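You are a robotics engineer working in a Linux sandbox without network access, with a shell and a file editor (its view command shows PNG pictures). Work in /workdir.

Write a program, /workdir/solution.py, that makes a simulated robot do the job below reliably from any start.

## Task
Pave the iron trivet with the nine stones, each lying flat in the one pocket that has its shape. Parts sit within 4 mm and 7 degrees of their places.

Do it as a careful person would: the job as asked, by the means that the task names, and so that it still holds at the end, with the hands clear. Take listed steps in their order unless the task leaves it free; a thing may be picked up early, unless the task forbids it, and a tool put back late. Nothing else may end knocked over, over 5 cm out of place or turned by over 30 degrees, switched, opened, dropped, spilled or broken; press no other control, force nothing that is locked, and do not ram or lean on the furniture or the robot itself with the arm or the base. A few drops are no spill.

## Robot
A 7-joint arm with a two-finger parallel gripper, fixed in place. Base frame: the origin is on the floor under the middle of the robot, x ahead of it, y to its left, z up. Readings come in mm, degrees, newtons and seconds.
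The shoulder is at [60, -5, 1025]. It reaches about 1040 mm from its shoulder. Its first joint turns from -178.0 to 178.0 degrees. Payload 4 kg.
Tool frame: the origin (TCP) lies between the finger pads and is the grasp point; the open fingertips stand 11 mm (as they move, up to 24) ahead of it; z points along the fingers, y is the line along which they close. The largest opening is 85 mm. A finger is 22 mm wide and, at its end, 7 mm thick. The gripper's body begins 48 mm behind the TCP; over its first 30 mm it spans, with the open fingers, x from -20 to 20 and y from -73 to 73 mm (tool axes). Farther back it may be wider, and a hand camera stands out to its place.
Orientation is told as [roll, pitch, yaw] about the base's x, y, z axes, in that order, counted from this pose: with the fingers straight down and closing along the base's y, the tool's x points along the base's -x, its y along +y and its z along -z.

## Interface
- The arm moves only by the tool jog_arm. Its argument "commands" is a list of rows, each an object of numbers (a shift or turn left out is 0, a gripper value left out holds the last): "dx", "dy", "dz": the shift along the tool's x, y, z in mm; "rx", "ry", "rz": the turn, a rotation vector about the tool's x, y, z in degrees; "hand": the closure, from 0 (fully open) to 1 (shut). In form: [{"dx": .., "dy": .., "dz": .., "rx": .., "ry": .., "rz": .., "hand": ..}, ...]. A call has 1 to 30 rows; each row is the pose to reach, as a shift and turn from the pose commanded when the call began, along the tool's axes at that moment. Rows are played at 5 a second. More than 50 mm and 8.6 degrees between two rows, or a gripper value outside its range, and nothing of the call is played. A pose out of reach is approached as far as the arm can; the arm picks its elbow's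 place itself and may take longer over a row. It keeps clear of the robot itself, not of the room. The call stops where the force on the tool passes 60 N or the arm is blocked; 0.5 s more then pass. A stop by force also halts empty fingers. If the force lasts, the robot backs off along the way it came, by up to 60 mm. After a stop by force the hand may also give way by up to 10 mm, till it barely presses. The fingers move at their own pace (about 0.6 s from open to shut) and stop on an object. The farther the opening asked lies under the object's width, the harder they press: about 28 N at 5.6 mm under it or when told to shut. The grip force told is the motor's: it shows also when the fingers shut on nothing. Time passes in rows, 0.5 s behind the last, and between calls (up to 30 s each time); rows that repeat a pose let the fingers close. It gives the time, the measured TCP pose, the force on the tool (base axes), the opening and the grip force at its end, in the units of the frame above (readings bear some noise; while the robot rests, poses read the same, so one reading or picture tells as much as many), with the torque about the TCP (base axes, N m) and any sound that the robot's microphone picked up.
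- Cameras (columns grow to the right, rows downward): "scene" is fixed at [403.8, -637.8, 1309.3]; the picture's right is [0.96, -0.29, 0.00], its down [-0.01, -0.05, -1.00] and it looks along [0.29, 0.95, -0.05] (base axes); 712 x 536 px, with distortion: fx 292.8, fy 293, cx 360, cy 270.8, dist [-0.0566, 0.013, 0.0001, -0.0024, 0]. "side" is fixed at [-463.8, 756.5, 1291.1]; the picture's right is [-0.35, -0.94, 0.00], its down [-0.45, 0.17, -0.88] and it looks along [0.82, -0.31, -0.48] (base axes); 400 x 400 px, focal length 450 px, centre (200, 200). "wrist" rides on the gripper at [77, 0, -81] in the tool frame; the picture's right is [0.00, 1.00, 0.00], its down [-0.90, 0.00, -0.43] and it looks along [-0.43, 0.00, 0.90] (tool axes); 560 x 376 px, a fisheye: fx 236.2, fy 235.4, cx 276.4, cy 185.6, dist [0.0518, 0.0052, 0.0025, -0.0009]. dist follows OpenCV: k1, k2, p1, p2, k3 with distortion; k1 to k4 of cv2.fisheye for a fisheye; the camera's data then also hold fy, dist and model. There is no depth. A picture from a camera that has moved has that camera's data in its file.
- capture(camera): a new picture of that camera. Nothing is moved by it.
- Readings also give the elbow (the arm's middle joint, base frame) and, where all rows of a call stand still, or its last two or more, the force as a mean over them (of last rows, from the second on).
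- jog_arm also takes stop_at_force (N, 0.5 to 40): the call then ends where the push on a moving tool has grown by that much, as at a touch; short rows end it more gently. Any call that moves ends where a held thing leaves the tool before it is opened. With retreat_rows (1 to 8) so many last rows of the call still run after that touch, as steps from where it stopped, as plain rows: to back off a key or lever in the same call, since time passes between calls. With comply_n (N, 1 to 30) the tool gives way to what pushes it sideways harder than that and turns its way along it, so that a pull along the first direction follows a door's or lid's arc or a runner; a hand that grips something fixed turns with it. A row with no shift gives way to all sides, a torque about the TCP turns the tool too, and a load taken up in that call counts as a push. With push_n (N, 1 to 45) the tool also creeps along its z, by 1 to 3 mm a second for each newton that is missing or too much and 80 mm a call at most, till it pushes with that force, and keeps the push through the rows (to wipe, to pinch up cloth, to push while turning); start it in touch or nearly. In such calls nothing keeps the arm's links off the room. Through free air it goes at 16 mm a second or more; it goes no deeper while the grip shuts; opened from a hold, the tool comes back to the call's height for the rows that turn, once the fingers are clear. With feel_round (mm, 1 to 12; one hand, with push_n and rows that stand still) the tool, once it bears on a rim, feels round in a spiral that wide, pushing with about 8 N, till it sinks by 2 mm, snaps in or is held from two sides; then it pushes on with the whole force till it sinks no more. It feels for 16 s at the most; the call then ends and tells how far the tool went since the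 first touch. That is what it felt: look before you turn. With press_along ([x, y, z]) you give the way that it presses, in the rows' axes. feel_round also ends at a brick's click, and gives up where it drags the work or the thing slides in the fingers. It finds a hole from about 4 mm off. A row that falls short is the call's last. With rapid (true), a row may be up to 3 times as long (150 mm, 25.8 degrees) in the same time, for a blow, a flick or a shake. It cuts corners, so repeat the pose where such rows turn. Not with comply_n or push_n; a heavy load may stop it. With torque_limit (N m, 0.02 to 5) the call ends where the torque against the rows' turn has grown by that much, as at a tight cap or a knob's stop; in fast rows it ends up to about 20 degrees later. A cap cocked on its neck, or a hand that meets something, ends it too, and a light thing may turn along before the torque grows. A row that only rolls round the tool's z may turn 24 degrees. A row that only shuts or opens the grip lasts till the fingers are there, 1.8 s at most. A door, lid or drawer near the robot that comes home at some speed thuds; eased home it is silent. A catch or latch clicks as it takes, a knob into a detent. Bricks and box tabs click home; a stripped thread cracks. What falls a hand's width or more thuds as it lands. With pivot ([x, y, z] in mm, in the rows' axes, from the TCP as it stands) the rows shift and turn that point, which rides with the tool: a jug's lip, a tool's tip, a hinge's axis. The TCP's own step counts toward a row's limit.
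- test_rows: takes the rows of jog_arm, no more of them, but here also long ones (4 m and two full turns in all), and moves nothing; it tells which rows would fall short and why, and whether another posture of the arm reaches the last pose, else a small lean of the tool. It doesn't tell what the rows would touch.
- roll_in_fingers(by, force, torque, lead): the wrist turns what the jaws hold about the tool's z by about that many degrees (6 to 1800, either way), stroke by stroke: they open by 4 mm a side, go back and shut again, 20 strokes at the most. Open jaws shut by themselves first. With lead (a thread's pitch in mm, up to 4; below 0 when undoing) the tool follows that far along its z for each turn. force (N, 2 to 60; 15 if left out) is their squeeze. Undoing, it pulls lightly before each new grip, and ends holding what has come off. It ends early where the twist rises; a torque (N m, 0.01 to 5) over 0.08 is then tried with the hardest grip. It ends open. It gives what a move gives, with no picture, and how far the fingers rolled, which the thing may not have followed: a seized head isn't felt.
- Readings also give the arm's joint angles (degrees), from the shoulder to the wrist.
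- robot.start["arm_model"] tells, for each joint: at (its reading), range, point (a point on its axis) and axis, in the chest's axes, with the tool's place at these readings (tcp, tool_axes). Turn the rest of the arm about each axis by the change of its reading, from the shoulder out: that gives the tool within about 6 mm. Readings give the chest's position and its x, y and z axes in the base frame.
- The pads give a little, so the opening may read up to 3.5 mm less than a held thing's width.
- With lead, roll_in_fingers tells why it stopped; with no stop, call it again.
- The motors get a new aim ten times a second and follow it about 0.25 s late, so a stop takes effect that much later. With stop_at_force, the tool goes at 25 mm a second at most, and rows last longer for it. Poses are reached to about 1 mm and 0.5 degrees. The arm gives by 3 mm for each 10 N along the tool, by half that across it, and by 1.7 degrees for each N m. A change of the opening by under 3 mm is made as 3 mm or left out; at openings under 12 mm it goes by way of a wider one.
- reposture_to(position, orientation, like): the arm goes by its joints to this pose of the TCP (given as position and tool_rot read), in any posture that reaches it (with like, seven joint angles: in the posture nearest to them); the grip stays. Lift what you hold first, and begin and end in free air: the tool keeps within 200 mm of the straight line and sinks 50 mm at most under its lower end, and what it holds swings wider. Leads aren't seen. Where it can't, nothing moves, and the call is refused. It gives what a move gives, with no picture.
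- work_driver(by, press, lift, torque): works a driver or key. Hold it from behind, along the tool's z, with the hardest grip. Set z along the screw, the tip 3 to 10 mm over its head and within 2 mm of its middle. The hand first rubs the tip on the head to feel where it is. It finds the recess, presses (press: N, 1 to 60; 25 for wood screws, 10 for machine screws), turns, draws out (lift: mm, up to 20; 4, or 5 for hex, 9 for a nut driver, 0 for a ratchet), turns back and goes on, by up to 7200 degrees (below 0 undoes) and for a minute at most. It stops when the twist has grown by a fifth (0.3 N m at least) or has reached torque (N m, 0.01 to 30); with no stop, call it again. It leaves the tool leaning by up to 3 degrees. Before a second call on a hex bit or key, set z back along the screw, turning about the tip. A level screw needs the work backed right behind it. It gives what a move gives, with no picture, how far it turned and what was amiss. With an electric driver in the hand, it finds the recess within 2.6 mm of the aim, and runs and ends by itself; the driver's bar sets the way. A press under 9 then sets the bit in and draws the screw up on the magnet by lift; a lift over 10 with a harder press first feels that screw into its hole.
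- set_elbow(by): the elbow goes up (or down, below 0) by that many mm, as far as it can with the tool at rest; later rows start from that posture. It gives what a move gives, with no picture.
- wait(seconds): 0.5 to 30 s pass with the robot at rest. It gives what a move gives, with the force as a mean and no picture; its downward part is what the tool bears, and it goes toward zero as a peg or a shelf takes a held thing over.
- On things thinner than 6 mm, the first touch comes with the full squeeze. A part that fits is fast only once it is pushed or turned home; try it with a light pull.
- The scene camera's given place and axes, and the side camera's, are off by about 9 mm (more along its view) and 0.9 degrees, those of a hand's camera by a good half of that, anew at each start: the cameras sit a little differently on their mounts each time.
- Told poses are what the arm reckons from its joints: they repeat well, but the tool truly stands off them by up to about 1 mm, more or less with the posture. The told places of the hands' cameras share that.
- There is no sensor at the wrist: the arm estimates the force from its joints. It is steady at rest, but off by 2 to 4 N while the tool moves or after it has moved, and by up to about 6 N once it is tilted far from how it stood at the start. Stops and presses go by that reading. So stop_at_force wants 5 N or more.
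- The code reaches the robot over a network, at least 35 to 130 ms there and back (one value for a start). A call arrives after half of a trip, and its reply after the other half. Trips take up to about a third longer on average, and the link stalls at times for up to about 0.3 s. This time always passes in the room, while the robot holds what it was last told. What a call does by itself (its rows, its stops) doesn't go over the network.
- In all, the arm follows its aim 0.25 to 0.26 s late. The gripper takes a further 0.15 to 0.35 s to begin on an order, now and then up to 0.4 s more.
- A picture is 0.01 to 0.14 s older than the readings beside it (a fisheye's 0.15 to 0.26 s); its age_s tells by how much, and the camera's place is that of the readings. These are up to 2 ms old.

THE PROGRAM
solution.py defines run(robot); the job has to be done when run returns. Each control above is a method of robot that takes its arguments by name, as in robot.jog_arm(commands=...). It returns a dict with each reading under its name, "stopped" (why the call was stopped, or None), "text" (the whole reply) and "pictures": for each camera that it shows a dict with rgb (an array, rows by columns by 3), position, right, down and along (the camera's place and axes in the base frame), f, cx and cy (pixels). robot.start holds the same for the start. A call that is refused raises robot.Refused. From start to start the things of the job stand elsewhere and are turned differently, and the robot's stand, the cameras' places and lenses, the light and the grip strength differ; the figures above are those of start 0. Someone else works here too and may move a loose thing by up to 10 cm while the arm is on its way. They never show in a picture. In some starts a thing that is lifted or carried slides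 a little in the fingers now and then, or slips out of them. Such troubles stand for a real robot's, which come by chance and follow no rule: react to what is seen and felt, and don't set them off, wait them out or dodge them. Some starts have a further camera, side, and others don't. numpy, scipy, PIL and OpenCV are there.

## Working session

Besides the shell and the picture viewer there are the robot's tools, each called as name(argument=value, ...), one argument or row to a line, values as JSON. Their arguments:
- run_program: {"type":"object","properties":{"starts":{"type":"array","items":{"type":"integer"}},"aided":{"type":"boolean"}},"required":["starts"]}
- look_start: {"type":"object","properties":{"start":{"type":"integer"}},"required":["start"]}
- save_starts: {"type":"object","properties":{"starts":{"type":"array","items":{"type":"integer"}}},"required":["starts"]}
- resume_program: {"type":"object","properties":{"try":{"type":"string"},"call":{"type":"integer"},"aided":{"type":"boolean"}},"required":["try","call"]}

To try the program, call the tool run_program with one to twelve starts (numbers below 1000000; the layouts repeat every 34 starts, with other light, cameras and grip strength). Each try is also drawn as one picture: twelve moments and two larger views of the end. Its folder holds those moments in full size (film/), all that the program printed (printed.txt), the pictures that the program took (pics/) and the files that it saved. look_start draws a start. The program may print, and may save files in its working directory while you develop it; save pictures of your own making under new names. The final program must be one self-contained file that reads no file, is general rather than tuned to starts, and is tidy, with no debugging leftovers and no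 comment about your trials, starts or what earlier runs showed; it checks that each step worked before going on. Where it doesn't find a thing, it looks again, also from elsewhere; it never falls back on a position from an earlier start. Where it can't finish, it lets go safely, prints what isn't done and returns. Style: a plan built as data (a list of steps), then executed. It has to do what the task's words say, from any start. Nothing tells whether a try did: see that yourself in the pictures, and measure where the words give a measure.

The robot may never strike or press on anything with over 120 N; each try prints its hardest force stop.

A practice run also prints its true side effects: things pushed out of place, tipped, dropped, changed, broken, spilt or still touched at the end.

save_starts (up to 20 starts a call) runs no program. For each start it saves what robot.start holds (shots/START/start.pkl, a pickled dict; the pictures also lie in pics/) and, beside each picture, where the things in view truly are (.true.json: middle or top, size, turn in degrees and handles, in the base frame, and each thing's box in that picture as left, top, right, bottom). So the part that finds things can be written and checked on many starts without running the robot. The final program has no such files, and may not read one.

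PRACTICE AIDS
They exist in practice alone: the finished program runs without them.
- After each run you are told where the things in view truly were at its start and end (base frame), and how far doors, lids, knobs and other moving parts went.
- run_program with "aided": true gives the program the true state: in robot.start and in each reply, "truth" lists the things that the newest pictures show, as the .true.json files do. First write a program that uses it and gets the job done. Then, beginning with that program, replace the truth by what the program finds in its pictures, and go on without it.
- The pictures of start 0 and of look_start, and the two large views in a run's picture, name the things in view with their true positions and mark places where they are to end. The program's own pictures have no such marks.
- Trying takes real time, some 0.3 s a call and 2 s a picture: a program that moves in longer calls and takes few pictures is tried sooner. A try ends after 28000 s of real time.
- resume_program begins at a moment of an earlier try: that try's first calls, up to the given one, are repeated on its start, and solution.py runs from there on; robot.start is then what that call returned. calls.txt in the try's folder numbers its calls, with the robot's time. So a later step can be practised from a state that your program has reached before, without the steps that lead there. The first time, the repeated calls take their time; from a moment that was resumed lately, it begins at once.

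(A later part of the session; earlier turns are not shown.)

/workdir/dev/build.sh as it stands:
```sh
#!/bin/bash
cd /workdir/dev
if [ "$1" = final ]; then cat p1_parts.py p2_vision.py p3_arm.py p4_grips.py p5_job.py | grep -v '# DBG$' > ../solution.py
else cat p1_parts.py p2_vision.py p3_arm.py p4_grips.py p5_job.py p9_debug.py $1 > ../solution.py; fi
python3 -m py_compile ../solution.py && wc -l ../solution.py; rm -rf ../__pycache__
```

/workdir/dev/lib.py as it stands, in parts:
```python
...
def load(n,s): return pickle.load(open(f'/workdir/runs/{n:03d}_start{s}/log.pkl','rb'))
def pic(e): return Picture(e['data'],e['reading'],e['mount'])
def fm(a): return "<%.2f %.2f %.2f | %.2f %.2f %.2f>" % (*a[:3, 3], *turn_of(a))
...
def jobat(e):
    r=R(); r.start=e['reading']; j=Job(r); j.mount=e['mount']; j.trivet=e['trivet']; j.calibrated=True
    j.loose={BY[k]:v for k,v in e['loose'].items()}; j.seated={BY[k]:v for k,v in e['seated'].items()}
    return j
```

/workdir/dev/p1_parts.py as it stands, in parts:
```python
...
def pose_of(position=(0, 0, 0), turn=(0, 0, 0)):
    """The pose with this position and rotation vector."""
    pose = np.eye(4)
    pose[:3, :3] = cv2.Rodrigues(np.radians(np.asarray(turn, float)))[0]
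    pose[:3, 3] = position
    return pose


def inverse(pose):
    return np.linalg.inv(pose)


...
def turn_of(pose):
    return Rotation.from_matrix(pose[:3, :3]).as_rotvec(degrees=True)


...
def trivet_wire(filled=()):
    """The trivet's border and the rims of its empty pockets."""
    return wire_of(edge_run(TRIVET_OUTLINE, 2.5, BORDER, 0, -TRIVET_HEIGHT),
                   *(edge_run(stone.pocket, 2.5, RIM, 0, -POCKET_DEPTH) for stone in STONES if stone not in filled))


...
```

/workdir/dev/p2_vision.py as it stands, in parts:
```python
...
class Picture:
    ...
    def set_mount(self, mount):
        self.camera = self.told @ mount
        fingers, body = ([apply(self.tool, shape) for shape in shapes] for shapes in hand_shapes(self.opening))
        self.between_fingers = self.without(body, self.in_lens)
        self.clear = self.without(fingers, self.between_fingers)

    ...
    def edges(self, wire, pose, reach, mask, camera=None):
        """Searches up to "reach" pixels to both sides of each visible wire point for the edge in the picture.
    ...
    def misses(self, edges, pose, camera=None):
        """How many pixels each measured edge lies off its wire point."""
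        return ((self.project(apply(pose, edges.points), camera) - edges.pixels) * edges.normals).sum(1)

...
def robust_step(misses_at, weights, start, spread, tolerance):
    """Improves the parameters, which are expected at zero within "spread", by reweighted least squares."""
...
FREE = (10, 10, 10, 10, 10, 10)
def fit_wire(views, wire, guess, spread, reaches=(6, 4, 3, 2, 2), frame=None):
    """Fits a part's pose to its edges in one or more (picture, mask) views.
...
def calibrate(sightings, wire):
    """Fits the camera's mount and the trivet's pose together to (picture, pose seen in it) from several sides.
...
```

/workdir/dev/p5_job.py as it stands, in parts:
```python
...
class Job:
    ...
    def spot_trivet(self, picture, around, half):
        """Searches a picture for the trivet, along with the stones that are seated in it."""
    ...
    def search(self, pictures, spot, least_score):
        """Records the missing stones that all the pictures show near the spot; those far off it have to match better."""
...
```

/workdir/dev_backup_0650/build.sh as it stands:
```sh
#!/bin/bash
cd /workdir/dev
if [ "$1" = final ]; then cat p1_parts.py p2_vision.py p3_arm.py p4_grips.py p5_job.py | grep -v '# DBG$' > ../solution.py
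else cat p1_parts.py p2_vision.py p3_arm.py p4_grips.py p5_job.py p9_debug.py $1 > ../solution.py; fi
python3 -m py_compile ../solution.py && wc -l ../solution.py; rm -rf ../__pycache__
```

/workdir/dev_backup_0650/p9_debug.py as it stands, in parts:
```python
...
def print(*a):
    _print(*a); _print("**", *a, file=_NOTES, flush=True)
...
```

```bash
cd /workdir/dev; cat > /tmp/c1.py <<'E'
exec(open('/workdir/dev/lib.py').read())
import os,re
runs=sorted(glob.glob('/workdir/runs/0*/log.pkl'))
S={}
for r in runs:
    d=os.path.dirname(r); name=os.path.basename(d)
    if int(name[:3])<8: continue
    t=open(d+'/notes.txt').read()
    m=re.search(r'calibrate_camera.*?calibrated',t,re.S)
    if not m: continue
    idx=[int(i) for i in re.findall(r'\[pic (\d+)\]',m.group(0))][-5:]
    L=pickle.load(open(r,'rb'))
    sight=[]
    for i in idx:
        e=L[i]; j=jobat(e); j.calibrated=False
        p=pic(e); pose=j.spot_trivet(p,e['trivet'][:3,3],120)
        if pose is not None: sight.append((e,pose))
    tr=None
    for e in L[:8]:
        if e.get('truth'):
            for q in e['truth']:
                if 'trivet' in str(q.get('name','')) and 'pocket' not in q['name']: tr=q
    S[name]=(sight,tr)
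    print(name,idx,len(sight),tr,flush=True)
pickle.dump(S,open('/workdir/dev/cal.pkl','wb'))
E
time python3 /tmp/c1.py
```

```text
008_start1 [2, 3, 4, 5, 6] 5 None
008_start12 [3, 4, 5, 6, 7] 5 None
008_start2 [2, 3, 4, 5, 6] 5 None
008_start4 [2, 3, 4, 5, 6] 5 None
008_start6 [2, 3, 4, 5, 6] 5 None
009_start14 [3, 4, 5, 6, 7] 5 None
009_start20 [2, 3, 4, 5, 6] 5 None
009_start3 [2, 3, 4, 5, 6] 5 None
009_start5 [2, 3, 4, 5, 6] 5 None
009_start8 [2, 3, 4, 5, 6] 5 None
009_start9 [2, 3, 4, 5, 6] 5 None
010_start10 [2, 3, 4, 5, 6] 5 {'name': 'iron trivet', 'centre': [434.0, 449.0, 769.0], 'size': [198.0, 198.0, 18.0], 'yaw': -49.0, 'tilt': 0, 'foot_top_z': [760.0, 778.0]}
010_start13 [2, 3, 4, 5, 6] 5 {'name': 'iron trivet', 'centre': [306.0, 384.0, 769.0], 'size': [198.0, 198.0, 18.0], 'yaw': -45.0, 'tilt': 0, 'foot_top_z': [760.0, 778.0]}
010_start7 [2, 3, 4, 5, 6] 5 {'name': 'iron trivet', 'centre': [327.0, 499.0, 769.0], 'size': [198.0, 198.0, 18.0], 'yaw': -45.0, 'tilt': 0, 'foot_top_z': [760.0, 778.0]}
010_start9 [2, 3, 4, 5, 6] 5 {'name': 'iron trivet', 'centre': [492.0, 514.0, 769.0], 'size': [198.0, 198.0, 18.0], 'yaw': -127.0, 'tilt': 0, 'foot_top_z': [760.0, 778.0]}
011_start11 [2, 3, 4, 5, 6] 5 {'name': 'iron trivet', 'centre': [426.0, 406.0, 769.0], 'size': [198.0, 198.0, 18.0], 'yaw': -44.0, 'tilt': 0, 'foot_top_z': [760.0, 778.0]}
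011_start15 [2, 3, 4, 5, 6] 5 {'name': 'iron trivet', 'centre': [365.0, 377.0, 769.0], 'size': [198.0, 198.0, 18.0], 'yaw': -40.0, 'tilt': 0, 'foot_top_z': [760.0, 778.0]}
012_start16 [2, 3, 4, 5, 6] 5 {'name': 'iron trivet', 'centre': [344.0, 423.0, 769.0], 'size': [198.0, 198.0, 18.0], 'yaw': -46.0, 'tilt': 0, 'foot_top_z': [760.0, 778.0]}
012_start17 [2, 3, 4, 5, 6] 5 {'name': 'iron trivet', 'centre': [355.0, 467.0, 769.0], 'size': [198.0, 198.0, 18.0], 'yaw': -48.0, 'tilt': 0, 'foot_top_z': [760.0, 778.0]}
012_start18 [2, 3, 4, 5, 6] 5 {'name': 'iron trivet', 'centre': [454.0, 448.0, 769.0], 'size': [198.0, 198.0, 18.0], 'yaw': 138.0, 'tilt': 0, 'foot_top_z': [760.0, 778.0]}
013_start19 [2, 3, 4, 5, 6] 5 {'name': 'iron trivet', 'centre': [439.0, 463.0, 769.0], 'size': [198.0, 198.0, 18.0], 'yaw': -50.0, 'tilt': 0, 'foot_top_z': [760.0, 778.0]}
013_start21 [2, 3, 4, 5, 6] 5 {'name': 'iron trivet', 'centre': [472.0, 549.0, 769.0], 'size': [198.0, 198.0, 18.0], 'yaw': 52.0, 'tilt': 0, 'foot_top_z': [760.0, 778.0]}
013_start22 [2, 3, 4, 5, 6] 5 {'name': 'iron trivet', 'centre': [359.0, 414.0, 769.0], 'size': [198.0, 198.0, 18.0], 'yaw': -40.0, 'tilt': 0, 'foot_top_z': [760.0, 778.0]}
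013_start23 [2, 3, 4, 5, 6] 5 {'name': 'iron trivet', 'centre': [459.0, 395.0, 769.0], 'size': [198.0, 198.0, 18.0], 'yaw': -45.0, 'tilt': 0, 'foot_top_z': [760.0, 778.0]}
real	1m7.705s
user	1m4.361s
sys	0m2.035s
```

```bash
cd /workdir/dev; cat > /tmp/c2.py <<'E'
exec(open('/workdir/dev/lib.py').read())
S=pickle.load(open('/workdir/dev/cal.pkl','rb'))
wire=trivet_wire()
def cal(sightings,sched,verbose=False):
    found = [(picture, picture.edges(wire, pose, 2, picture.clear)) for picture, pose in sightings]
    weights = np.concatenate([edges.weights for _, edges in found])
    def unpack(change):
        return pose_of(change[:3], change[3:6]), sightings[0][1] @ pose_of(change[6:9], (0, 0, change[9]))
    def misses_at(change):
        mount, pose = unpack(change)
        return [picture.misses(edges, pose, picture.told @ mount) for picture, edges in found]
    change = np.zeros(10)
    for tolerance in sched:
        change = robust_step(lambda c: np.concatenate(misses_at(c)), weights, change,(8, 8, 8, 1, 1, 1, 20, 20, 20, 5), tolerance)
        if verbose: print(tolerance,change,[round(np.percentile(np.abs(m),70),2) for m in misses_at(change)])
    m,t=unpack(change)
    return m,t,np.array([np.percentile(np.abs(m), 70) for m in misses_at(change)])
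for name,(sight,tr) in S.items():
    s=[(pic(e),pose) for e,pose in sight]
    for sched in ((20,5,1,.6,.6),(20,5,2,1,1)+(0.6,)*12):
        m,t,mi=cal(s,sched,name=='013_start19' and len(sched)>5)
        print(name,fm(m),fm(t),mi,tr and (tr['centre'],tr['yaw']))
E
time python3 /tmp/c2.py
```

```text
008_start1 <-6.04 -0.10 4.51 | 0.02 -0.45 -0.82> <458.16 464.32 776.99 | -0.02 -0.01 36.32> [0.29 0.34 0.32 0.34 0.27] None
008_start1 <-6.04 -0.10 4.51 | 0.02 -0.45 -0.82> <458.16 464.32 776.99 | -0.02 -0.01 36.32> [0.29 0.34 0.32 0.34 0.27] None
008_start12 <4.47 -5.16 -0.32 | -0.22 0.57 -0.65> <475.64 325.27 776.74 | 0.01 0.00 -36.22> [0.28 0.29 0.23 0.35 0.2 ] None
008_start12 <4.47 -5.16 -0.32 | -0.22 0.57 -0.65> <475.64 325.27 776.74 | 0.01 0.00 -36.22> [0.28 0.29 0.23 0.35 0.2 ] None
008_start2 <-5.46 2.67 -9.13 | -0.42 -0.49 -0.26> <393.09 316.12 775.26 | -0.01 -0.01 41.24> [0.29 0.28 0.3  0.31 0.34] None
008_start2 <-5.46 2.67 -9.13 | -0.42 -0.49 -0.26> <393.09 316.12 775.26 | -0.01 -0.01 41.24> [0.29 0.28 0.3  0.31 0.34] None
008_start4 <1.97 2.01 0.57 | -0.25 0.15 0.33> <535.51 427.31 777.12 | 0.01 0.00 -44.09> [0.34 0.35 0.27 0.33 0.27] None
008_start4 <1.97 2.01 0.57 | -0.25 0.15 0.33> <535.51 427.31 777.12 | 0.01 0.00 -44.09> [0.34 0.35 0.27 0.33 0.27] None
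008_start6 <-4.48 -0.15 6.28 | 0.10 -0.53 0.22> <478.15 467.10 776.84 | -0.01 -0.01 -39.26> [0.27 0.26 0.32 0.31 0.32] None
008_start6 <-4.48 -0.15 6.28 | 0.10 -0.53 0.22> <478.15 467.10 776.84 | -0.01 -0.01 -39.26> [0.27 0.26 0.32 0.31 0.32] None
009_start14 <-0.76 3.02 1.56 | 0.04 0.12 0.64> <427.23 359.94 776.94 | 0.00 0.01 -33.50> [0.33 0.32 0.32 0.36 0.3 ] None
009_start14 <-0.76 3.02 1.56 | 0.04 0.12 0.64> <427.23 359.94 776.94 | 0.00 0.01 -33.50> [0.33 0.32 0.32 0.36 0.3 ] None
009_start20 <1.96 5.02 -9.00 | -0.22 0.07 0.01> <560.16 414.31 777.16 | -0.01 -0.01 147.73> [0.26 0.31 0.35 0.27 0.3 ] None
009_start20 <1.96 5.02 -9.00 | -0.22 0.07 0.01> <560.16 414.31 777.16 | -0.01 -0.01 147.73> [0.26 0.31 0.35 0.27 0.3 ] None
009_start3 <-0.65 2.46 3.15 | 0.18 0.39 0.55> <416.89 315.39 777.09 | 0.00 0.01 -45.26> [0.24 0.32 0.3  0.38 0.27] None
009_start3 <-0.65 2.46 3.15 | 0.18 0.39 0.55> <416.89 315.39 777.09 | 0.00 0.01 -45.26> [0.24 0.32 0.3  0.38 0.27] None
009_start5 <6.82 1.34 -11.89 | 0.13 0.61 0.00> <665.45 7.57 776.82 | 0.00 0.01 -101.50> [0.24 0.27 0.25 0.35 0.32] None
009_start5 <6.82 1.34 -11.89 | 0.13 0.61 0.00> <665.45 7.57 776.82 | 0.00 0.01 -101.50> [0.24 0.27 0.25 0.35 0.32] None
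009_start8 <-3.34 -3.64 1.97 | 0.38 0.07 0.40> <444.07 452.87 777.04 | -0.01 0.01 -54.26> [0.25 0.3  0.21 0.27 0.24] None
009_start8 <-3.34 -3.64 1.97 | 0.38 0.07 0.40> <444.07 452.87 777.04 | -0.01 0.01 -54.26> [0.25 0.3  0.21 0.27 0.24] None
009_start9 <0.61 6.05 17.87 | -0.01 0.13 -0.16> <491.33 513.90 775.68 | -0.01 -0.00 -127.29> [0.31 0.36 0.3  0.38 0.22] None
009_start9 <0.61 6.05 17.87 | -0.01 0.13 -0.16> <491.33 513.90 775.68 | -0.01 -0.00 -127.29> [0.31 0.36 0.3  0.38 0.22] None
010_start10 <2.40 -2.14 16.90 | -0.36 0.40 -0.45> <434.43 448.37 776.91 | 0.01 0.00 -49.21> [0.22 0.33 0.21 0.32 0.24] ([434.0, 449.0, 769.0], -49.0)
010_start10 <2.40 -2.14 16.90 | -0.36 0.40 -0.45> <434.43 448.37 776.91 | 0.01 0.00 -49.21> [0.22 0.33 0.21 0.32 0.24] ([434.0, 449.0, 769.0], -49.0)
010_start13 <7.18 2.66 10.13 | 0.05 0.14 -0.57> <306.37 383.79 777.48 | -0.00 -0.00 -44.87> [0.21 0.37 0.39 0.46 0.22] ([306.0, 384.0, 769.0], -45.0)
010_start13 <7.18 2.66 10.13 | 0.05 0.14 -0.57> <306.37 383.79 777.48 | -0.00 -0.00 -44.87> [0.21 0.37 0.39 0.46 0.22] ([306.0, 384.0, 769.0], -45.0)
010_start7 <4.02 -1.39 -3.72 | -0.04 -0.25 0.05> <325.23 499.35 776.80 | -0.00 -0.01 -45.42> [0.2  0.41 0.27 0.47 0.24] ([327.0, 499.0, 769.0], -45.0)
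010_start7 <4.02 -1.39 -3.72 | -0.04 -0.25 0.05> <325.23 499.35 776.80 | -0.00 -0.01 -45.42> [0.2  0.41 0.27 0.47 0.24] ([327.0, 499.0, 769.0], -45.0)
010_start9 <0.52 6.22 17.70 | 0.02 0.16 -0.16> <491.35 513.93 775.86 | -0.00 -0.00 -127.28> [0.26 0.34 0.31 0.4  0.23] ([492.0, 514.0, 769.0], -127.0)
010_start9 <0.52 6.22 17.70 | 0.02 0.16 -0.16> <491.35 513.93 775.86 | -0.00 -0.00 -127.28> [0.26 0.34 0.31 0.4  0.23] ([492.0, 514.0, 769.0], -127.0)
011_start11 <-1.50 0.69 -1.69 | 0.30 -0.12 0.48> <426.43 406.04 776.75 | -0.01 -0.00 -43.96> [0.25 0.41 0.27 0.44 0.33] ([426.0, 406.0, 769.0], -44.0)
011_start11 <-1.50 0.69 -1.69 | 0.30 -0.12 0.48> <426.43 406.04 776.75 | -0.01 -0.00 -43.96> [0.25 0.41 0.27 0.44 0.33] ([426.0, 406.0, 769.0], -44.0)
011_start15 <-2.30 -1.32 13.59 | -0.09 0.10 -0.14> <365.65 377.66 776.09 | 0.00 -0.00 -39.47> [0.25 0.55 0.24 0.39 0.39] ([365.0, 377.0, 769.0], -40.0)
011_start15 <-2.30 -1.32 13.58 | -0.09 0.10 -0.14> <365.65 377.66 776.09 | 0.00 -0.00 -39.47> [0.25 0.55 0.24 0.39 0.39] ([365.0, 377.0, 769.0], -40.0)
012_start16 <-0.22 2.29 -3.77 | 0.16 0.33 0.23> <344.65 422.65 776.76 | -0.01 0.00 -45.78> [0.23 0.33 0.28 0.39 0.28] ([344.0, 423.0, 769.0], -46.0)
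012_start16 <-0.22 2.29 -3.77 | 0.16 0.33 0.23> <344.65 422.65 776.76 | -0.01 0.00 -45.78> [0.23 0.33 0.28 0.39 0.28] ([344.0, 423.0, 769.0], -46.0)
012_start17 <3.84 2.73 4.85 | -0.25 0.02 0.67> <355.44 467.11 777.16 | 0.01 -0.00 -48.16> [0.25 0.35 0.21 0.38 0.23] ([355.0, 467.0, 769.0], -48.0)
012_start17 <3.84 2.73 4.85 | -0.25 0.02 0.67> <355.44 467.11 777.16 | 0.01 -0.00 -48.16> [0.25 0.35 0.21 0.38 0.23] ([355.0, 467.0, 769.0], -48.0)
012_start18 <4.46 4.78 5.81 | -0.46 0.06 -0.52> <452.81 447.97 777.56 | -0.01 -0.01 137.93> [0.29 0.33 0.31 0.27 0.29] ([454.0, 448.0, 769.0], 138.0)
012_start18 <4.46 4.78 5.81 | -0.46 0.06 -0.52> <452.81 447.97 777.56 | -0.01 -0.01 137.93> [0.29 0.33 0.31 0.27 0.29] ([454.0, 448.0, 769.0], 138.0)
013_start19 <-4.18 -2.10 -6.04 | 0.46 0.22 -0.97> <439.71 462.14 776.68 | -0.02 -0.01 -48.81> [0.29 0.37 0.45 0.86 0.24] ([439.0, 463.0, 769.0], -50.0)
20 [-3.37 -2.98 -5.6   0.3  -0.09 -0.28 -5.39  4.97  4.43  0.24] [np.float64(0.45), np.float64(0.39), np.float64(0.61), np.float64(0.89), np.float64(0.35)]
5 [-4.03 -2.59 -5.71  0.38  0.19 -0.91 -5.5   4.9   4.66  0.94] [np.float64(0.43), np.float64(0.36), np.float64(0.52), np.float64(0.78), np.float64(0.27)]
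2 [-4.3  -2.39 -5.83  0.41  0.29 -1.13 -5.48  4.85  4.77  1.19] [np.float64(0.39), np.float64(0.36), np.float64(0.51), np.float64(0.79), np.float64(0.25)]
1 [-4.43 -2.2  -5.98  0.44  0.33 -1.16 -5.44  4.82  4.87  1.25] [np.float64(0.34), np.float64(0.36), np.float64(0.47), np.float64(0.81), np.float64(0.24)]
1 [-4.43 -2.2  -5.98  0.44  0.33 -1.16 -5.44  4.82  4.87  1.24] [np.float64(0.34), np.float64(0.36), np.float64(0.47), np.float64(0.81), np.float64(0.24)]
0.6 [-4.29 -2.1  -6.04  0.46  0.26 -1.03 -5.41  4.81  4.91  1.1 ] [np.float64(0.3), np.float64(0.37), np.float64(0.45), np.float64(0.85), np.float64(0.24)]
0.6 [-4.18 -2.1  -6.04  0.46  0.22 -0.97 -5.4   4.81  4.91  1.03] [np.float64(0.29), np.float64(0.37), np.float64(0.45), np.float64(0.86), np.float64(0.24)]
0.6 [-4.14 -2.1  -6.04  0.46  0.2  -0.94 -5.4   4.82  4.91  0.99] [np.float64(0.29), np.float64(0.37), np.float64(0.45), np.float64(0.88), np.float64(0.25)]
0.6 [-4.12 -2.1  -6.04  0.46  0.2  -0.93 -5.4   4.82  4.91  0.98] [np.float64(0.29), np.float64(0.37), np.float64(0.45), np.float64(0.88), np.float64(0.25)]
0.6 [-4.11 -2.1  -6.04  0.46  0.19 -0.93 -5.4   4.82  4.91  0.98] [np.float64(0.29), np.float64(0.37), np.float64(0.45), np.float64(0.88), np.float64(0.25)]
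0.6 [-4.11 -2.1  -6.04  0.46  0.19 -0.93 -5.4   4.82  4.91  0.98] [np.float64(0.29), np.float64(0.37), np.float64(0.45), np.float64(0.88), np.float64(0.25)]
0.6 [-4.11 -2.1  -6.04  0.46  0.19 -0.93 -5.4   4.82  4.91  0.98] [np.float64(0.29), np.float64(0.37), np.float64(0.45), np.float64(0.88), np.float64(0.25)]
0.6 [-4.11 -2.1  -6.04  0.46  0.19 -0.93 -5.4   4.82  4.91  0.98] [np.float64(0.29), np.float64(0.37), np.float64(0.45), np.float64(0.88), np.float64(0.25)]
0.6 [-4.11 -2.1  -6.04  0.46  0.19 -0.93 -5.4   4.82  4.91  0.97] [np.float64(0.29), np.float64(0.37), np.float64(0.45), np.float64(0.88), np.float64(0.25)]
0.6 [-4.11 -2.1  -6.04  0.46  0.19 -0.93 -5.4   4.82  4.91  0.97] [np.float64(0.29), np.float64(0.37), np.float64(0.45), np.float64(0.88), np.float64(0.25)]
0.6 [-4.11 -2.1  -6.04  0.46  0.19 -0.93 -5.4   4.82  4.91  0.97] [np.float64(0.29), np.float64(0.37), np.float64(0.45), np.float64(0.88), np.float64(0.25)]
0.6 [-4.11 -2.1  -6.04  0.46  0.19 -0.93 -5.4   4.82  4.91  0.97] [np.float64(0.29), np.float64(0.37), np.float64(0.45), np.float64(0.88), np.float64(0.25)]
013_start19 <-4.11 -2.10 -6.04 | 0.46 0.19 -0.93> <439.71 462.14 776.68 | -0.02 -0.01 -48.86> [0.29 0.37 0.45 0.88 0.25] ([439.0, 463.0, 769.0], -50.0)
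013_start21 <-1.85 2.90 -10.01 | 0.37 -0.36 -0.06> <472.70 549.48 777.03 | -0.01 0.00 51.82> [0.34 0.37 0.37 0.38 0.29] ([472.0, 549.0, 769.0], 52.0)
013_start21 <-1.85 2.90 -10.01 | 0.37 -0.36 -0.06> <472.70 549.48 777.03 | -0.01 0.00 51.82> [0.34 0.37 0.37 0.38 0.29] ([472.0, 549.0, 769.0], 52.0)
013_start22 <-0.87 -0.61 -10.11 | 0.37 0.04 0.20> <358.52 413.89 777.12 | -0.01 0.00 -39.61> [0.22 0.33 0.21 0.28 0.28] ([359.0, 414.0, 769.0], -40.0)
013_start22 <-0.87 -0.61 -10.11 | 0.37 0.04 0.20> <358.52 413.89 777.12 | -0.01 0.00 -39.61> [0.22 0.33 0.21 0.28 0.28] ([359.0, 414.0, 769.0], -40.0)
013_start23 <1.72 -0.11 -3.45 | 0.27 -0.07 0.16> <458.18 395.38 776.70 | -0.01 -0.00 -45.38> [0.27 0.32 0.26 0.33 0.34] ([459.0, 395.0, 769.0], -45.0)
013_start23 <1.72 -0.11 -3.45 | 0.27 -0.07 0.16> <458.18 395.38 776.70 | -0.01 -0.00 -45.38> [0.27 0.32 0.26 0.33 0.34] ([459.0, 395.0, 769.0], -45.0)
real	0m6.672s
user	0m6.740s
sys	0m0.098s
```

```bash
cd /workdir/dev; cat p3_arm.py; cat > /tmp/c3.py <<'E'
exec(open('/workdir/dev/lib.py').read())
S=pickle.load(open('/workdir/dev/cal.pkl','rb'))
wire=trivet_wire()
for name in ('013_start19','011_start15','010_start7','013_start21','013_start23','013_start22'):
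    sight,tr=S[name]
    s=[(pic(e),pose) for e,pose in sight]
    m,t,mi=calibrate(s,wire)
    print(name,fm(m),fm(t))
    for (e,pose),(p,_) in zip(sight,s):
        p.set_mount(m)
        f=fit_wire([(p,p.clear)],wire,t,FREE,(4,3,2,2))
        d=f.pose@inverse(t)
        print('   ',(f.pose-t)[:3,3],turn_of(d),round(f.score,2),'age',e['data'].get('age_s'),np.array(e['reading']['joint angles']), 'cam in tool',fm(inverse(p.tool)@p.told))
print(e['data'].keys())
E
python3 /tmp/c3.py
```

```text
# ---------------------------------------------------------------------------- the arm

SHOULDER = np.array([60.0, 0.0, 1025.0])
UPPER_ARM, FOREARM, HAND_LENGTH = 421.0, 314.5, 309.5
STRETCH_LIMIT = 726.0   # from the shoulder to the wrist
BEND_LIMIT = 16.0       # a straighter wrist may flip over
ROLL_LIMIT = 160.0


def tool_pose(position, heading, lean=0.0, side_lean=0.0):
    """Fingers down and the camera towards "heading"; "lean" swings the fingertips that way."""
    return pose_of(position, (0, 0, heading - 180)) @ TOOL_DOWN @ pose_of(turn=(side_lean, lean, 0))


def drawn_up(tool, by):
    """The tool pose, shifted upwards as nearly as the fingers can slide along a thing between them."""
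    return pose_of(by * unit((0, 0, 1) - tool[2, 1] * tool[:3, 1])) @ tool


def azimuth(point):
    return bearing(np.asarray(point)[:2] - SHOULDER[:2])


def distance_out(point):
    return np.linalg.norm(np.asarray(point)[:2] - SHOULDER[:2])


def toward(angle):
    return np.array([np.cos(np.radians(angle)), np.sin(np.radians(angle)), 0.0])


def posture(tool):
    """The arm's stretch, the wrist's downward bend and the last joint's angle for a tool pose, with the elbow up."""
    to_wrist = tool[:3, 3] - HAND_LENGTH * tool[:3, 2] - SHOULDER
    stretch = np.linalg.norm(to_wrist)
    at_wrist = np.arccos(np.clip((stretch ** 2 + FOREARM ** 2 - UPPER_ARM ** 2) / (2 * stretch * FOREARM), -1, 1))
    pitch = np.arcsin(to_wrist[2] / stretch) - at_wrist
    out, up = toward(bearing(to_wrist)), np.array([0.0, 0.0, 1.0])
    forearm = np.cos(pitch) * out + np.sin(pitch) * up
    under = np.sin(pitch) * out - np.cos(pitch) * up
    bend = np.degrees(np.arctan2(tool[:3, 2] @ under, tool[:3, 2] @ forearm))
    hinge = np.cross(tool[:3, 2], forearm)
    return stretch, bend, np.degrees(np.arctan2(-hinge @ tool[:3, 0], hinge @ tool[:3, 1]))


def strain(*tools):
    """Zero where the arm takes all these poses with ease, one at its limits, and infinite beyond them."""
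    worst = 0.0
    for tool in tools:
        stretch, bend, roll = posture(tool)
        worst = max(worst, 1 - (STRETCH_LIMIT - stretch) / 25, 1 - (bend - BEND_LIMIT) / 12, 1 - (112 - bend) / 8,
                    1 - (ROLL_LIMIT - abs(roll)) / 25)
    return worst if worst <= 1 else np.inf


def within_reach(tool):
    """The pose, shifted towards or away from the robot as far as the arm needs."""
    tool = tool.copy()
    for _ in range(200):
        stretch, bend, _ = posture(tool)
        if stretch <= STRETCH_LIMIT and bend >= BEND_LIMIT:
            break
        tool[:3, 3] += toward(azimuth(tool[:3, 3])) * (-2 if stretch > STRETCH_LIMIT else 2)
    return tool


def sweep(start, goal):
    """The way between two poses, as a function of 0..1: round the robot, never rolling past the last joint's end."""
    def split(tool):
        side = azimuth(tool[:3, 3])
        heading, roll = bearing(tool[:3, 0]), posture(tool)[2]
        slant = turn_of(inverse(tool_pose((0, 0, 0), heading)) @ tool)
        return np.array([side, distance_out(tool[:3, 3]), tool[2, 3], roll + wrap(heading - side - roll), *slant])

    def at(share):
        side, out, height, twist, *slant = first + (last - first) * share
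        position = (*(SHOULDER + out * toward(side))[:2], height)
        tool = tool_pose(position, side + twist) @ pose_of(turn=slant)
        return tool if share == 1 else within_reach(tool)

    first, last = split(start), split(goal)
    return at


def blend(start, goal, share):
    difference = inverse(start) @ goal
    return start @ pose_of(difference[:3, 3] * share, turn_of(difference) * share)


def gap(first, second):
    """The distance and the angle between two poses."""
    difference = inverse(first) @ second
    return np.linalg.norm(difference[:3, 3]), np.linalg.norm(turn_of(difference))


def pace(way, step, turn_step=7.5):
    """Poses along a way, a row apart, that start and end gently."""
    shares = np.linspace(0, 1, 61)
    poses = [way(share) for share in shares]
    rows = np.cumsum([0] + [max(np.divide(gap(a, b), (step, turn_step))) + 1e-6 for a, b in zip(poses, poses[1:])])
    if rows[-1] < 1:
        return [poses[-1]]
    speeds = np.concatenate([[0.3, 0.7], np.ones(max(0, int(np.ceil(rows[-1])) - 2)), [0.7, 0.3]])
    marks = np.cumsum(speeds) / speeds.sum() * rows[-1]
    return [way(share) for share in np.interp(marks[:-1], rows, shares)] + [poses[-1]]


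class Arm:
    """Moves the tool to absolute poses. The rows count from the commanded pose, which "aim" keeps track of."""

    def __init__(self, robot):
        self.robot = robot
        self.reading = robot.start
        self.aim = self.pose

    @property
    def pose(self):
        return told_pose(self.reading)

    @property
    def opening(self):
        return self.reading["opening"]

    @property
    def gripping(self):
        return self.reading["grip_force"] > 5 and self.opening > 12

    def play(self, poses, opening=None, **options):
        """Runs through the poses; tells whether the tool came to the last one without a stop."""
        for first in range(0, len(poses), 20):
            part = poses[first:first + 20]
            rows = []
            for pose in part:
                step = inverse(self.aim) @ pose
                row = dict(zip(("dx", "dy", "dz", "rx", "ry", "rz"), map(float, (*step[:3, 3], *turn_of(step)))))
                if opening is not None:
                    row["hand"] = float(np.clip(1 - opening / FULL_OPENING, 0, 1))
                rows.append(row)
            self.reading = self.robot.jog_arm(commands=rows, **options)
            distance, angle = gap(part[-1], self.pose)
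            if self.reading["stopped"] or distance > 6 or angle > 3:
                self.aim = self.pose
                return False
            self.aim = blend(part[-1], self.pose, 0.4 if distance < 2 else 0.9)
        return True

    def travel(self, goal, opening=None, step=40):
        return self.play(pace(sweep(self.aim, goal), step) + [goal] * 2, opening)

    def line(self, goal, opening=None, step=15):
        start = self.aim
        return self.play(pace(lambda share: blend(start, goal, share), step, 5) + [goal] * 2, opening)

    def feel(self, goal, step, force=8):
        """Goes straight to the goal unless the tool touches something twice; tells how far it fell short."""
        for _ in range(2):
            count = max(1, int(np.ceil(max(np.divide(gap(self.aim, goal), (step, 3))))))
            self.play([blend(self.aim, goal, (i + 1) / count) for i in range(count)] + [goal] * 2, stop_at_force=force)
            if gap(self.pose, goal)[0] < 2.5:
                break
        return gap(self.pose, goal)[0]

    def set_fingers(self, opening):
        aim = self.aim
        self.play([aim] * 4, opening)
        self.aim = aim

    def in_posture(self):
        """Whether the elbow is up and the wrist unflipped, as the reach model assumes."""
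        joints = self.reading["joint angles"]
        return joints[1] > -10 and abs(joints[2]) < 80 and abs(joints[4]) < 100 and joints[5] > 5

    def take_posture(self, goal):
        """Goes to a pose by the joints; tells whether the arm got there in its working posture."""
        angles = Rotation.from_matrix((goal @ TOOL_DOWN)[:3, :3]).as_euler("xyz", degrees=True)
        like = [float(azimuth(goal[:3, 3])), 20, 0, 85, 0, 75, float(posture(goal)[2])]
        try:
            self.reading = self.robot.reposture_to(position=goal[:3, 3].tolist(), orientation=angles.tolist(), like=like)
        except self.robot.Refused:
            return False
        self.aim = goal if gap(goal, self.pose)[0] < 2 else self.pose
        return self.in_posture()


013_start19 <-4.18 -2.10 -6.04 | 0.46 0.22 -0.97> <439.71 462.14 776.68 | -0.02 -0.01 -48.81>
    [ 0.03 -0.03  0.  ] [-0.22 -0.19 -0.01] 0.96 age 0.235 [ 41.3  37.  -14.3  89.7  12.5  46.7 -10. ] cam in tool <77.27 0.07 -81.02 | -20.02 -20.03 88.26>
    [0.04 0.5  0.18] [-0.34  0.22 -0.12] 0.86 age 0.26 [ 44.1  50.7 -27.5  60.7  32.7  79.3  58.7] cam in tool <76.91 0.30 -81.02 | -20.01 -20.04 88.27>
    [-0.54  0.05 -0.75] [ 0.17 -0.13 -0.05] 0.92 age 0.231 [  4.1  62.7 -49.3  67.1  10.1  65.9  92. ] cam in tool <76.81 0.00 -80.92 | -19.94 -20.06 88.30>
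    [-0.37  1.47  1.38] [-0.86  0.04 -0.14] 0.88 age 0.234 [102.   65.7  64.3  69.8 -23.9  68.8 -81.5] cam in tool <76.65 -0.46 -81.50 | -19.93 -19.92 88.27>
    [-0.1   0.01 -0.01] [ 0.08 -0.15 -0.05] 0.91 age 0.255 [ 63.4  52.2  44.2  63.  -43.9  84.2 -52. ] cam in tool <77.19 -0.18 -81.00 | -20.03 -19.95 88.33>
011_start15 <-2.30 -1.32 13.59 | -0.09 0.10 -0.14> <365.65 377.66 776.09 | 0.00 -0.00 -39.47>
    [ 0.17 -0.03  0.13] [-0.04 -0.02  0.03] 0.96 age 0.218 [ 49.6  23.2  -1.3 109.1   0.7  39.8  -0.5] cam in tool <76.71 -0.10 -81.13 | -19.89 -20.05 88.33>
    [-0.25  0.31 -0.46] [-0.15 -0.02 -0.13] 0.88 age 0.219 [ 47.1  34.5 -17.4  85.6  22.6  67.5  59.1] cam in tool <76.75 -0.40 -81.13 | -19.94 -19.83 88.34>
    [ 0.01 -0.21 -0.03] [ 0.04 -0.03 -0.07] 0.95 age 0.236 [ -0.8  47.1 -36.8  89.6  -7.2  57.7 107.1] cam in tool <76.30 -0.24 -81.37 | -19.90 -19.90 88.30>
    [ 0.01 -0.04  0.33] [-0.01 -0.01  0.02] 0.86 age 0.218 [110.3  49.9  51.8  91.7  -4.8  57.6 -95.6] cam in tool <76.50 0.53 -81.12 | -19.95 -20.10 88.33>
    [-0.35  0.24 -0.02] [0.08 0.02 0.1 ] 0.96 age 0.229 [ 62.5  35.   31.   87.3 -30.2  70.1 -52.4] cam in tool <77.07 0.43 -81.22 | -20.00 -20.00 88.25>
010_start7 <4.02 -1.39 -3.72 | -0.04 -0.25 0.05> <325.23 499.35 776.80 | -0.00 -0.01 -45.42>
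    [0.05 0.   0.02] [-0.06  0.08  0.01] 0.96 age 0.232 [ 48.9  34.4 -20.2  95.6  16.6  44.5 -13.8] cam in tool <76.67 -0.03 -81.49 | -19.90 -20.15 88.38>
    [ 0.17 -0.08 -0.28] [ 0.03  0.1  -0.02] 0.8 age 0.226 [ 52.   47.8 -33.9  68.9  36.1  77.2  54.2] cam in tool <76.98 -0.27 -81.10 | -19.86 -19.93 88.37>
    [ 0.14 -0.03  0.34] [-0.05  0.13  0.02] 0.95 age 0.21 [ 11.2  61.9 -54.7  73.9  14.9  63.8  88.4] cam in tool <76.74 -0.13 -81.01 | -19.82 -19.94 88.42>
    [ 0.19 -0.   -0.5 ] [-0.04  0.03  0.05] 0.78 age 0.216 [109.1  54.2  40.7  76.6   0.7  62.1 -98.6] cam in tool <76.41 0.47 -81.10 | -20.07 -20.10 88.39>
    [ 0.19 -0.03  0.19] [-0.01  0.07 -0.01] 0.95 age 0.227 [ 65.4  43.9  18.5  70.1 -25.1  73.8 -60.5] cam in tool <76.87 0.06 -81.22 | -20.10 -20.10 88.40>
013_start21 <-1.85 2.90 -10.01 | 0.37 -0.36 -0.06> <472.70 549.48 777.03 | -0.01 0.00 51.82>
    [-0.16  0.32  0.28] [-0.1  -0.07  0.06] 0.94 age 0.24 [ 43.6  48.9 -19.   67.4  17.1  58.1 -10.4] cam in tool <76.98 0.01 -81.15 | -19.99 -20.02 88.46>
    [-0.04 -0.34 -0.32] [ 0.16 -0.22 -0.02] 0.88 age 0.228 [ 54.1  67.7 -23.7  21.8  33.3  96.1  70.9] cam in tool <76.69 0.00 -81.08 | -19.90 -20.11 88.48>
    [ 0.4  -0.06  0.41] [-0.29 -0.07 -0.01] 0.9 age 0.234 [ 19.8  72.3 -45.7  37.   10.   80.8  92.5] cam in tool <76.66 -0.04 -81.25 | -20.06 -20.04 88.42>
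    [-0.02 -0.52 -0.31] [ 0.35 -0.28  0.14] 0.89 age 0.233 [ 88.8  71.8  54.6  39.9 -17.9  81.3 -88.7] cam in tool <76.79 -0.05 -80.77 | -19.98 -19.95 88.40>
    [-0.07  0.04  0.03] [-0.08 -0.1  -0.02] 0.91 age 0.229 [ 53.4  67.2  34.   22.7 -42.2  98.1 -68.9] cam in tool <77.29 -0.07 -81.29 | -19.96 -19.99 88.50>
013_start23 <1.72 -0.11 -3.45 | 0.27 -0.07 0.16> <458.18 395.38 776.70 | -0.01 -0.00 -45.38>
    [-0.16 -0.    0.28] [-0.12 -0.14 -0.  ] 0.96 age 0.218 [ 35.4  33.1 -14.3  96.4  11.9  43.9  -9.8] cam in tool <76.54 -0.17 -81.35 | -20.02 -19.96 88.40>
    [-0.04 -0.07  0.06] [ 0.01 -0.1  -0.02] 0.81 age 0.219 [ 36.9  46.  -28.5  70.2  32.1  75.3  55.9] cam in tool <77.12 -0.21 -81.25 | -19.98 -20.06 88.41>
    [0.01 0.27 0.17] [-0.31  0.01  0.07] 0.94 age 0.206 [ -5.   59.7 -49.9  75.    9.8  62.6  92.4] cam in tool <76.73 -0.39 -80.85 | -20.09 -20.04 88.43>
    [ 0.02 -0.22 -0.51] [ 0.05 -0.22  0.08] 0.86 age 0.236 [102.   64.4  67.8  78.1 -26.1  66.  -79.1] cam in tool <76.24 0.14 -80.86 | -19.94 -19.88 88.41>
    [ 0.13  0.09 -0.14] [-0.16 -0.04 -0.01] 0.92 age 0.227 [ 61.6  48.5  46.9  71.9 -43.7  81.6 -48.3] cam in tool <76.72 -0.07 -81.10 | -19.91 -19.91 88.49>
013_start22 <-0.87 -0.61 -10.11 | 0.37 0.04 0.20> <358.52 413.89 777.12 | -0.01 0.00 -39.61>
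    [-0.06 -0.03 -0.15] [-0.11 -0.04  0.01] 0.96 age 0.193 [ 55.3  27.1   1.9 107.8  -1.5  37.3   1.5] cam in tool <77.01 -0.24 -81.09 | -19.92 -20.09 88.34>
    [ 0.15 -0.12 -0.4 ] [ 0.02  0.04 -0.02] 0.87 age 0.175 [ 53.2  37.2 -12.6  84.2  20.8  64.7  60.4] cam in tool <76.80 0.15 -80.92 | -19.83 -19.92 88.41>
    [ 0.13 -0.08  0.37] [-0.09  0.02  0.05] 0.95 age 0.195 [  5.7  50.1 -34.2  86.8  -7.6  56.9 107.8] cam in tool <76.62 0.18 -81.20 | -19.94 -19.89 88.41>
    [-0.01  0.14  0.04] [-0.09  0.01 -0.02] 0.88 age 0.183 [109.7  52.1  47.6  89.1  -3.7  56.4 -97.3] cam in tool <76.92 -0.36 -81.05 | -20.11 -20.10 88.36>
    [ 0.12 -0.01  0.17] [ 0.06  0.16 -0.01] 0.92 age 0.188 [ 62.1  38.   25.3  84.8 -28.5  68.1 -54.4] cam in tool <77.08 -0.33 -81.06 | -20.09 -20.13 88.40>
dict_keys(['position', 'right', 'down', 'along', 'f', 'cx', 'cy', 'fy', 'dist', 'model', 'age_s', 'rgb'])
```

```bash
cd /workdir/dev; cat > /tmp/c4.py <<'E'
exec(open('/workdir/dev/lib.py').read())
S=pickle.load(open('/workdir/dev/cal.pkl','rb'))
wire=trivet_wire()
name='013_start19'
sight,tr=S[name]
L=load(13,19)
for out in (None,0,1,2,3,4):
    s=[(pic(e),pose) for e,pose in sight]
    m,t,mi=calibrate([x for i,x in enumerate(s) if i!=out],wire)
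    print(out,fm(m),fm(t),round(mi,2))
    if out in (None,3):
      for i in range(0,14):
        p=pic(L[i]); p.set_mount(m)
        f=fit_wire([(p,p.clear)],wire,t,FREE,(8,6,4,3,2,2))
        d=f.pose@inverse(t)
        dc=inverse(p.camera)@t@inverse(f.pose)@p.camera
        print('   ',i,(f.pose-t)[:3,3],turn_of(d),round(f.score,2),round(f.seen,2),'camera err',fm(dc),L[i]['data']['age_s'],np.array(L[i]['reading']['joint angles']))
E
python3 /tmp/c4.py
```

```text
None <-4.18 -2.10 -6.04 | 0.46 0.22 -0.97> <439.71 462.14 776.68 | -0.02 -0.01 -48.81> 0.86
    0 [-3.29 -2.58 -2.1 ] [-0.26  0.03 -0.02] 0.88 0.54 camera err <0.64 -2.84 -2.02 | 0.14 -0.21 -0.07> 0.246 [20.4 24.6 -9.1 73.5  4.8 70.2 -3.5]
    1 [ 0.33  0.96 -0.84] [-0.22 -0.05  0.02] 0.95 0.59 camera err <1.09 1.72 -0.47 | 0.14 -0.18 -0.02> 0.234 [ 39.7  30.4 -16.   92.   11.1  47.2  -8.9]
    2 [ 0.03 -0.03  0.  ] [-0.22 -0.19 -0.01] 0.96 0.77 camera err <0.91 0.17 0.04 | 0.05 -0.27 -0.09> 0.235 [ 41.3  37.  -14.3  89.7  12.5  46.7 -10. ]
    3 [0.04 0.49 0.18] [-0.34  0.22 -0.12] 0.86 0.84 camera err <-1.85 0.53 0.49 | 0.10 0.38 0.14> 0.26 [ 44.1  50.7 -27.5  60.7  32.7  79.3  58.7]
    4 [-0.54  0.05 -0.74] [ 0.17 -0.13 -0.05] 0.92 0.76 camera err <1.18 0.14 -0.85 | -0.04 -0.22 -0.02> 0.231 [  4.1  62.7 -49.3  67.1  10.1  65.9  92. ]
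    5 [-0.38  1.47  1.38] [-0.86  0.04 -0.14] 0.88 0.72 camera err <3.86 -2.13 1.33 | -0.37 -0.78 -0.03> 0.234 [102.   65.7  64.3  69.8 -23.9  68.8 -81.5]
    6 [-0.1   0.01 -0.01] [ 0.08 -0.15 -0.05] 0.91 0.9 camera err <-0.61 -0.41 -0.12 | -0.09 0.14 0.05> 0.255 [ 63.4  52.2  44.2  63.  -43.9  84.2 -52. ]
    7 [ 0.61  0.2  -0.49] [-0.17  0.14 -0.02] 0.92 0.56 camera err <-0.37 2.03 -0.07 | 0.22 0.01 -0.02> 0.231 [ 73.8  26.4  38.   76.9 -19.3  70.3  15. ]
    8 [-6.73 -2.95 -1.85] [-0.17  0.    0.03] 0.8 0.7 camera err <0.36 -6.47 -2.51 | 0.06 -0.16 -0.00> 0.247 [ 35.7  40.3  40.2  82.8 -33.7  56.4  31.4]
    9 [-3.93 -2.64 -1.34] [-0.1   0.18  0.08] 0.81 0.5 camera err <-0.75 -2.96 -2.41 | 0.20 -0.05 0.07> 0.261 [ 49.7  40.9  42.1  82.7 -32.4  56.   18. ]
    10 [3.3  3.63 1.09] [-0.3  -0.18 -0.12] 0.92 0.48 camera err <-1.55 5.66 1.07 | 0.25 -0.21 -0.18> 0.238 [ 84.4  39.4  27.7  79.7 -23.8  54.5  23.3]
    11 [4.81 5.33 0.9 ] [-0.1  -0.23  0.03] 0.88 0.7 camera err <-2.29 6.29 0.91 | 0.04 -0.25 -0.03> 0.232 [ 98.5  39.7  30.1  79.8 -22.6  54.2  10.3]
    12 [4.34 4.94 0.48] [-0.71 -0.2  -0.36] 0.87 0.45 camera err <-1.95 12.02 -0.02 | 0.65 -0.25 -0.43> 0.249 [ 92.   36.   31.3  59.6 -20.5  76.8  12.4]
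    13 [4.25 4.27 0.98] [-0.36 -0.26 -0.17] 0.9 0.45 camera err <-2.64 6.95 0.52 | 0.31 -0.26 -0.23> 0.257 [ 88.5  39.6  27.3  79.3 -24.   54.4  23.6]
0 <-5.24 -2.25 -5.90 | 0.42 0.61 -1.44> <439.60 462.24 776.62 | -0.01 -0.02 -48.23> 0.86
1 <-3.97 -1.89 -6.74 | 0.47 0.22 -1.04> <439.88 461.95 777.33 | -0.02 -0.01 -48.73> 0.83
2 <-3.23 -2.62 -5.97 | 0.37 -0.23 -0.14> <439.86 462.22 776.59 | -0.02 -0.01 -49.77> 1.09
3 <-4.34 -1.75 -6.04 | 0.55 0.24 -0.94> <439.67 462.13 776.64 | -0.02 -0.01 -48.82> 0.4
    0 [-2.96 -2.44 -2.2 ] [-0.24 -0.06 -0.03] 0.88 0.54 camera err <0.80 -3.11 -1.96 | 0.06 -0.23 -0.08> 0.246 [20.4 24.6 -9.1 73.5  4.8 70.2 -3.5]
    1 [ 0.36  1.01 -0.71] [-0.17 -0.13  0.01] 0.95 0.59 camera err <1.23 1.38 -0.42 | 0.05 -0.20 -0.04> 0.234 [ 39.7  30.4 -16.   92.   11.1  47.2  -8.9]
    2 [-0.01 -0.02  0.13] [-0.17 -0.27 -0.02] 0.96 0.77 camera err <1.06 -0.16 0.10 | -0.03 -0.30 -0.11> 0.235 [ 41.3  37.  -14.3  89.7  12.5  46.7 -10. ]
    3 [0.04 0.47 0.31] [-0.25  0.25 -0.11] 0.86 0.84 camera err <-1.71 0.13 0.51 | 0.02 0.35 0.13> 0.26 [ 44.1  50.7 -27.5  60.7  32.7  79.3  58.7]
    4 [-0.5  -0.02 -0.64] [ 0.25 -0.09 -0.07] 0.92 0.76 camera err <1.29 -0.23 -0.81 | -0.13 -0.24 -0.04> 0.231 [  4.1  62.7 -49.3  67.1  10.1  65.9  92. ]
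    5 [-0.36  1.56  1.47] [-0.91 -0.02 -0.15] 0.88 0.72 camera err <4.04 -2.44 1.37 | -0.46 -0.81 -0.04> 0.234 [102.   65.7  64.3  69.8 -23.9  68.8 -81.5]
    6 [-0.03  0.06  0.1 ] [ 0.01 -0.21 -0.05] 0.91 0.9 camera err <-0.41 -0.76 -0.07 | -0.18 0.12 0.03> 0.255 [ 63.4  52.2  44.2  63.  -43.9  84.2 -52. ]
    7 [ 0.8   0.36 -0.37] [-0.12  0.06 -0.03] 0.92 0.56 camera err <-0.25 1.71 -0.02 | 0.13 -0.02 -0.04> 0.231 [ 73.8  26.4  38.   76.9 -19.3  70.3  15. ]
    8 [-6.58 -2.83 -2.11] [-0.16 -0.09  0.02] 0.8 0.7 camera err <0.51 -6.74 -2.45 | -0.03 -0.19 -0.02> 0.247 [ 35.7  40.3  40.2  82.8 -33.7  56.4  31.4]
    9 [-3.83 -2.51 -1.55] [-0.1   0.09  0.07] 0.81 0.5 camera err <-0.56 -3.21 -2.36 | 0.12 -0.08 0.05> 0.261 [ 49.7  40.9  42.1  82.7 -32.4  56.   18. ]
    10 [3.23 3.61 1.15] [-0.23 -0.23 -0.14] 0.92 0.48 camera err <-1.40 5.31 1.12 | 0.16 -0.24 -0.20> 0.238 [ 84.4  39.4  27.7  79.7 -23.8  54.5  23.3]
    11 [4.75 5.27 1.02] [-0.02 -0.28  0.02] 0.88 0.7 camera err <-2.15 5.90 0.94 | -0.04 -0.28 -0.04> 0.232 [ 98.5  39.7  30.1  79.8 -22.6  54.2  10.3]
    12 [4.41 5.07 0.53] [-0.64 -0.24 -0.37] 0.87 0.45 camera err <-1.83 11.71 -0.00 | 0.58 -0.27 -0.44> 0.249 [ 92.   36.   31.3  59.6 -20.5  76.8  12.4]
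    13 [4.18 4.23 1.04] [-0.28 -0.3  -0.18] 0.9 0.45 camera err <-2.48 6.54 0.57 | 0.23 -0.29 -0.25> 0.257 [ 88.5  39.6  27.3  79.3 -24.   54.4  23.6]
4 <-3.86 -1.94 -5.79 | 0.49 0.18 -1.13> <439.74 462.03 776.51 | -0.02 -0.01 -48.66> 0.88
```

```bash
cd /workdir/dev; head -24 /workdir/runs/013_start19/calls.txt | cut -c1-200
cat > x_stale.py <<'E'

def run(robot):
    out = []
    for i in range(4):
        r = robot.capture(camera="wrist")
        out.append(dict(data=r["pictures"]["wrist"], reading={k: v for k, v in robot.start.items() if k not in ("pictures", "truth")}, mount=np.eye(4), text=r["text"]))
        if i: robot.wait(seconds=1)
    pickle.dump(out, open("stale.pkl", "wb"))
E
./build.sh x_stale.py
```

```text
1 8.0 s reposture_to
2 9.9 s jog_arm
3 10.0 s capture
4 13.7 s jog_arm
5 13.7 s capture
6 15.9 s jog_arm
7 15.9 s capture
8 19.9 s jog_arm
9 19.9 s capture
10 23.1 s jog_arm
11 23.2 s capture
12 28.4 s jog_arm
13 30.3 s jog_arm
14 30.4 s capture
15 33.5 s jog_arm
16 33.6 s capture
17 37.9 s jog_arm
18 37.9 s capture
19 44.5 s jog_arm
20 44.5 s capture
21 46.7 s jog_arm
22 46.8 s capture
23 55.2 s jog_arm
24 55.2 s capture
1619 ../solution.py
```

resume_program(
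  try="013_start19",
  call=13,
)

```text
start 19: the program ran to its end; ended at 35 s after 7 calls; force stops 0; side effects: none; picture: runs/014_start19/film.png
truly, at the start (base frame, mm): iron trivet middle [439.0, 463.0, 769.0], turned -50.0 degrees; beige stone middle [331.0, 613.0, 775.0], turned 4.0 degrees; grey stone middle [258.0, 538.0, 775.0], turned 103.0 degrees; brown stone middle [227.0, 631.0, 775.0], turned 110.0 degrees; brown stone middle [127.0, 659.0, 775.0], turned 1.0 degrees; beige stone middle [191.0, 736.0, 775.0], turned 2.0 degrees; grey stone middle [655.0, 135.0, 775.0], turned -81.0 degrees; grey stone middle [578.0, 230.0, 775.0], turned 175.0 degrees; brown stone middle [658.0, 288.0, 775.0], turned 50.0 degrees; beige stone middle [735.0, 198.0, 775.0], turned 110.0 degrees; beech stone tray middle [658.0, 213.0, 766.0], turned -50.0 degrees; sunset slide middle [725.0, 378.0, 761.0], turned -38.0 degrees; meadow slide middle [771.0, 332.0, 761.0], turned -45.0 degrees
truly, at the end (base frame, mm): iron trivet middle [439.0, 463.0, 769.0], turned -50.0 degrees; beige stone middle [331.0, 613.0, 775.0], turned 4.0 degrees; grey stone middle [258.0, 538.0, 775.0], turned 103.0 degrees; brown stone middle [227.0, 631.0, 775.0], turned 110.0 degrees; brown stone middle [127.0, 659.0, 775.0], turned 1.0 degrees; beige stone middle [191.0, 736.0, 775.0], turned 2.0 degrees; grey stone middle [655.0, 135.0, 775.0], turned -81.0 degrees; grey stone middle [578.0, 230.0, 775.0], turned 175.0 degrees; brown stone middle [658.0, 288.0, 775.0], turned 50.0 degrees; beige stone middle [735.0, 198.0, 775.0], turned 110.0 degrees; walnut stone tray middle [228.0, 636.0, 766.0], turned -42.0 degrees; lighter safety catch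 middle [624.0, 590.0, 789.0], slid to 0.0 (shut 0.0, open 14.0); long candle lighter middle [652.0, 649.0, 772.0], turned -25.0 degrees; yellow duster middle [361.0, 799.0, 763.0], its own corners [[453.0, 815.0, 761.0], [448.0, 819.0, 763.0], [446.0, 815.0, 764.0], [447.0, 810.0, 766.0]], 27% lying open; brass candle snuffer middle [547.0, 749.0, 782.0], turned 127.0 degrees; lighter button middle [642.0, 628.0, 789.0], slid to -0.0 (shut 0.0, open 3.0)
truly, parts that move: lighter safety catch slides from 0 (shut) to 14 (open) mm: 0 at the start, 0 to 0 on the way, 0 at the end; lighter button slides from 0 (shut) to 3 (open) mm: -0 at the start, -0 to -0 on the way, -0 at the end
```

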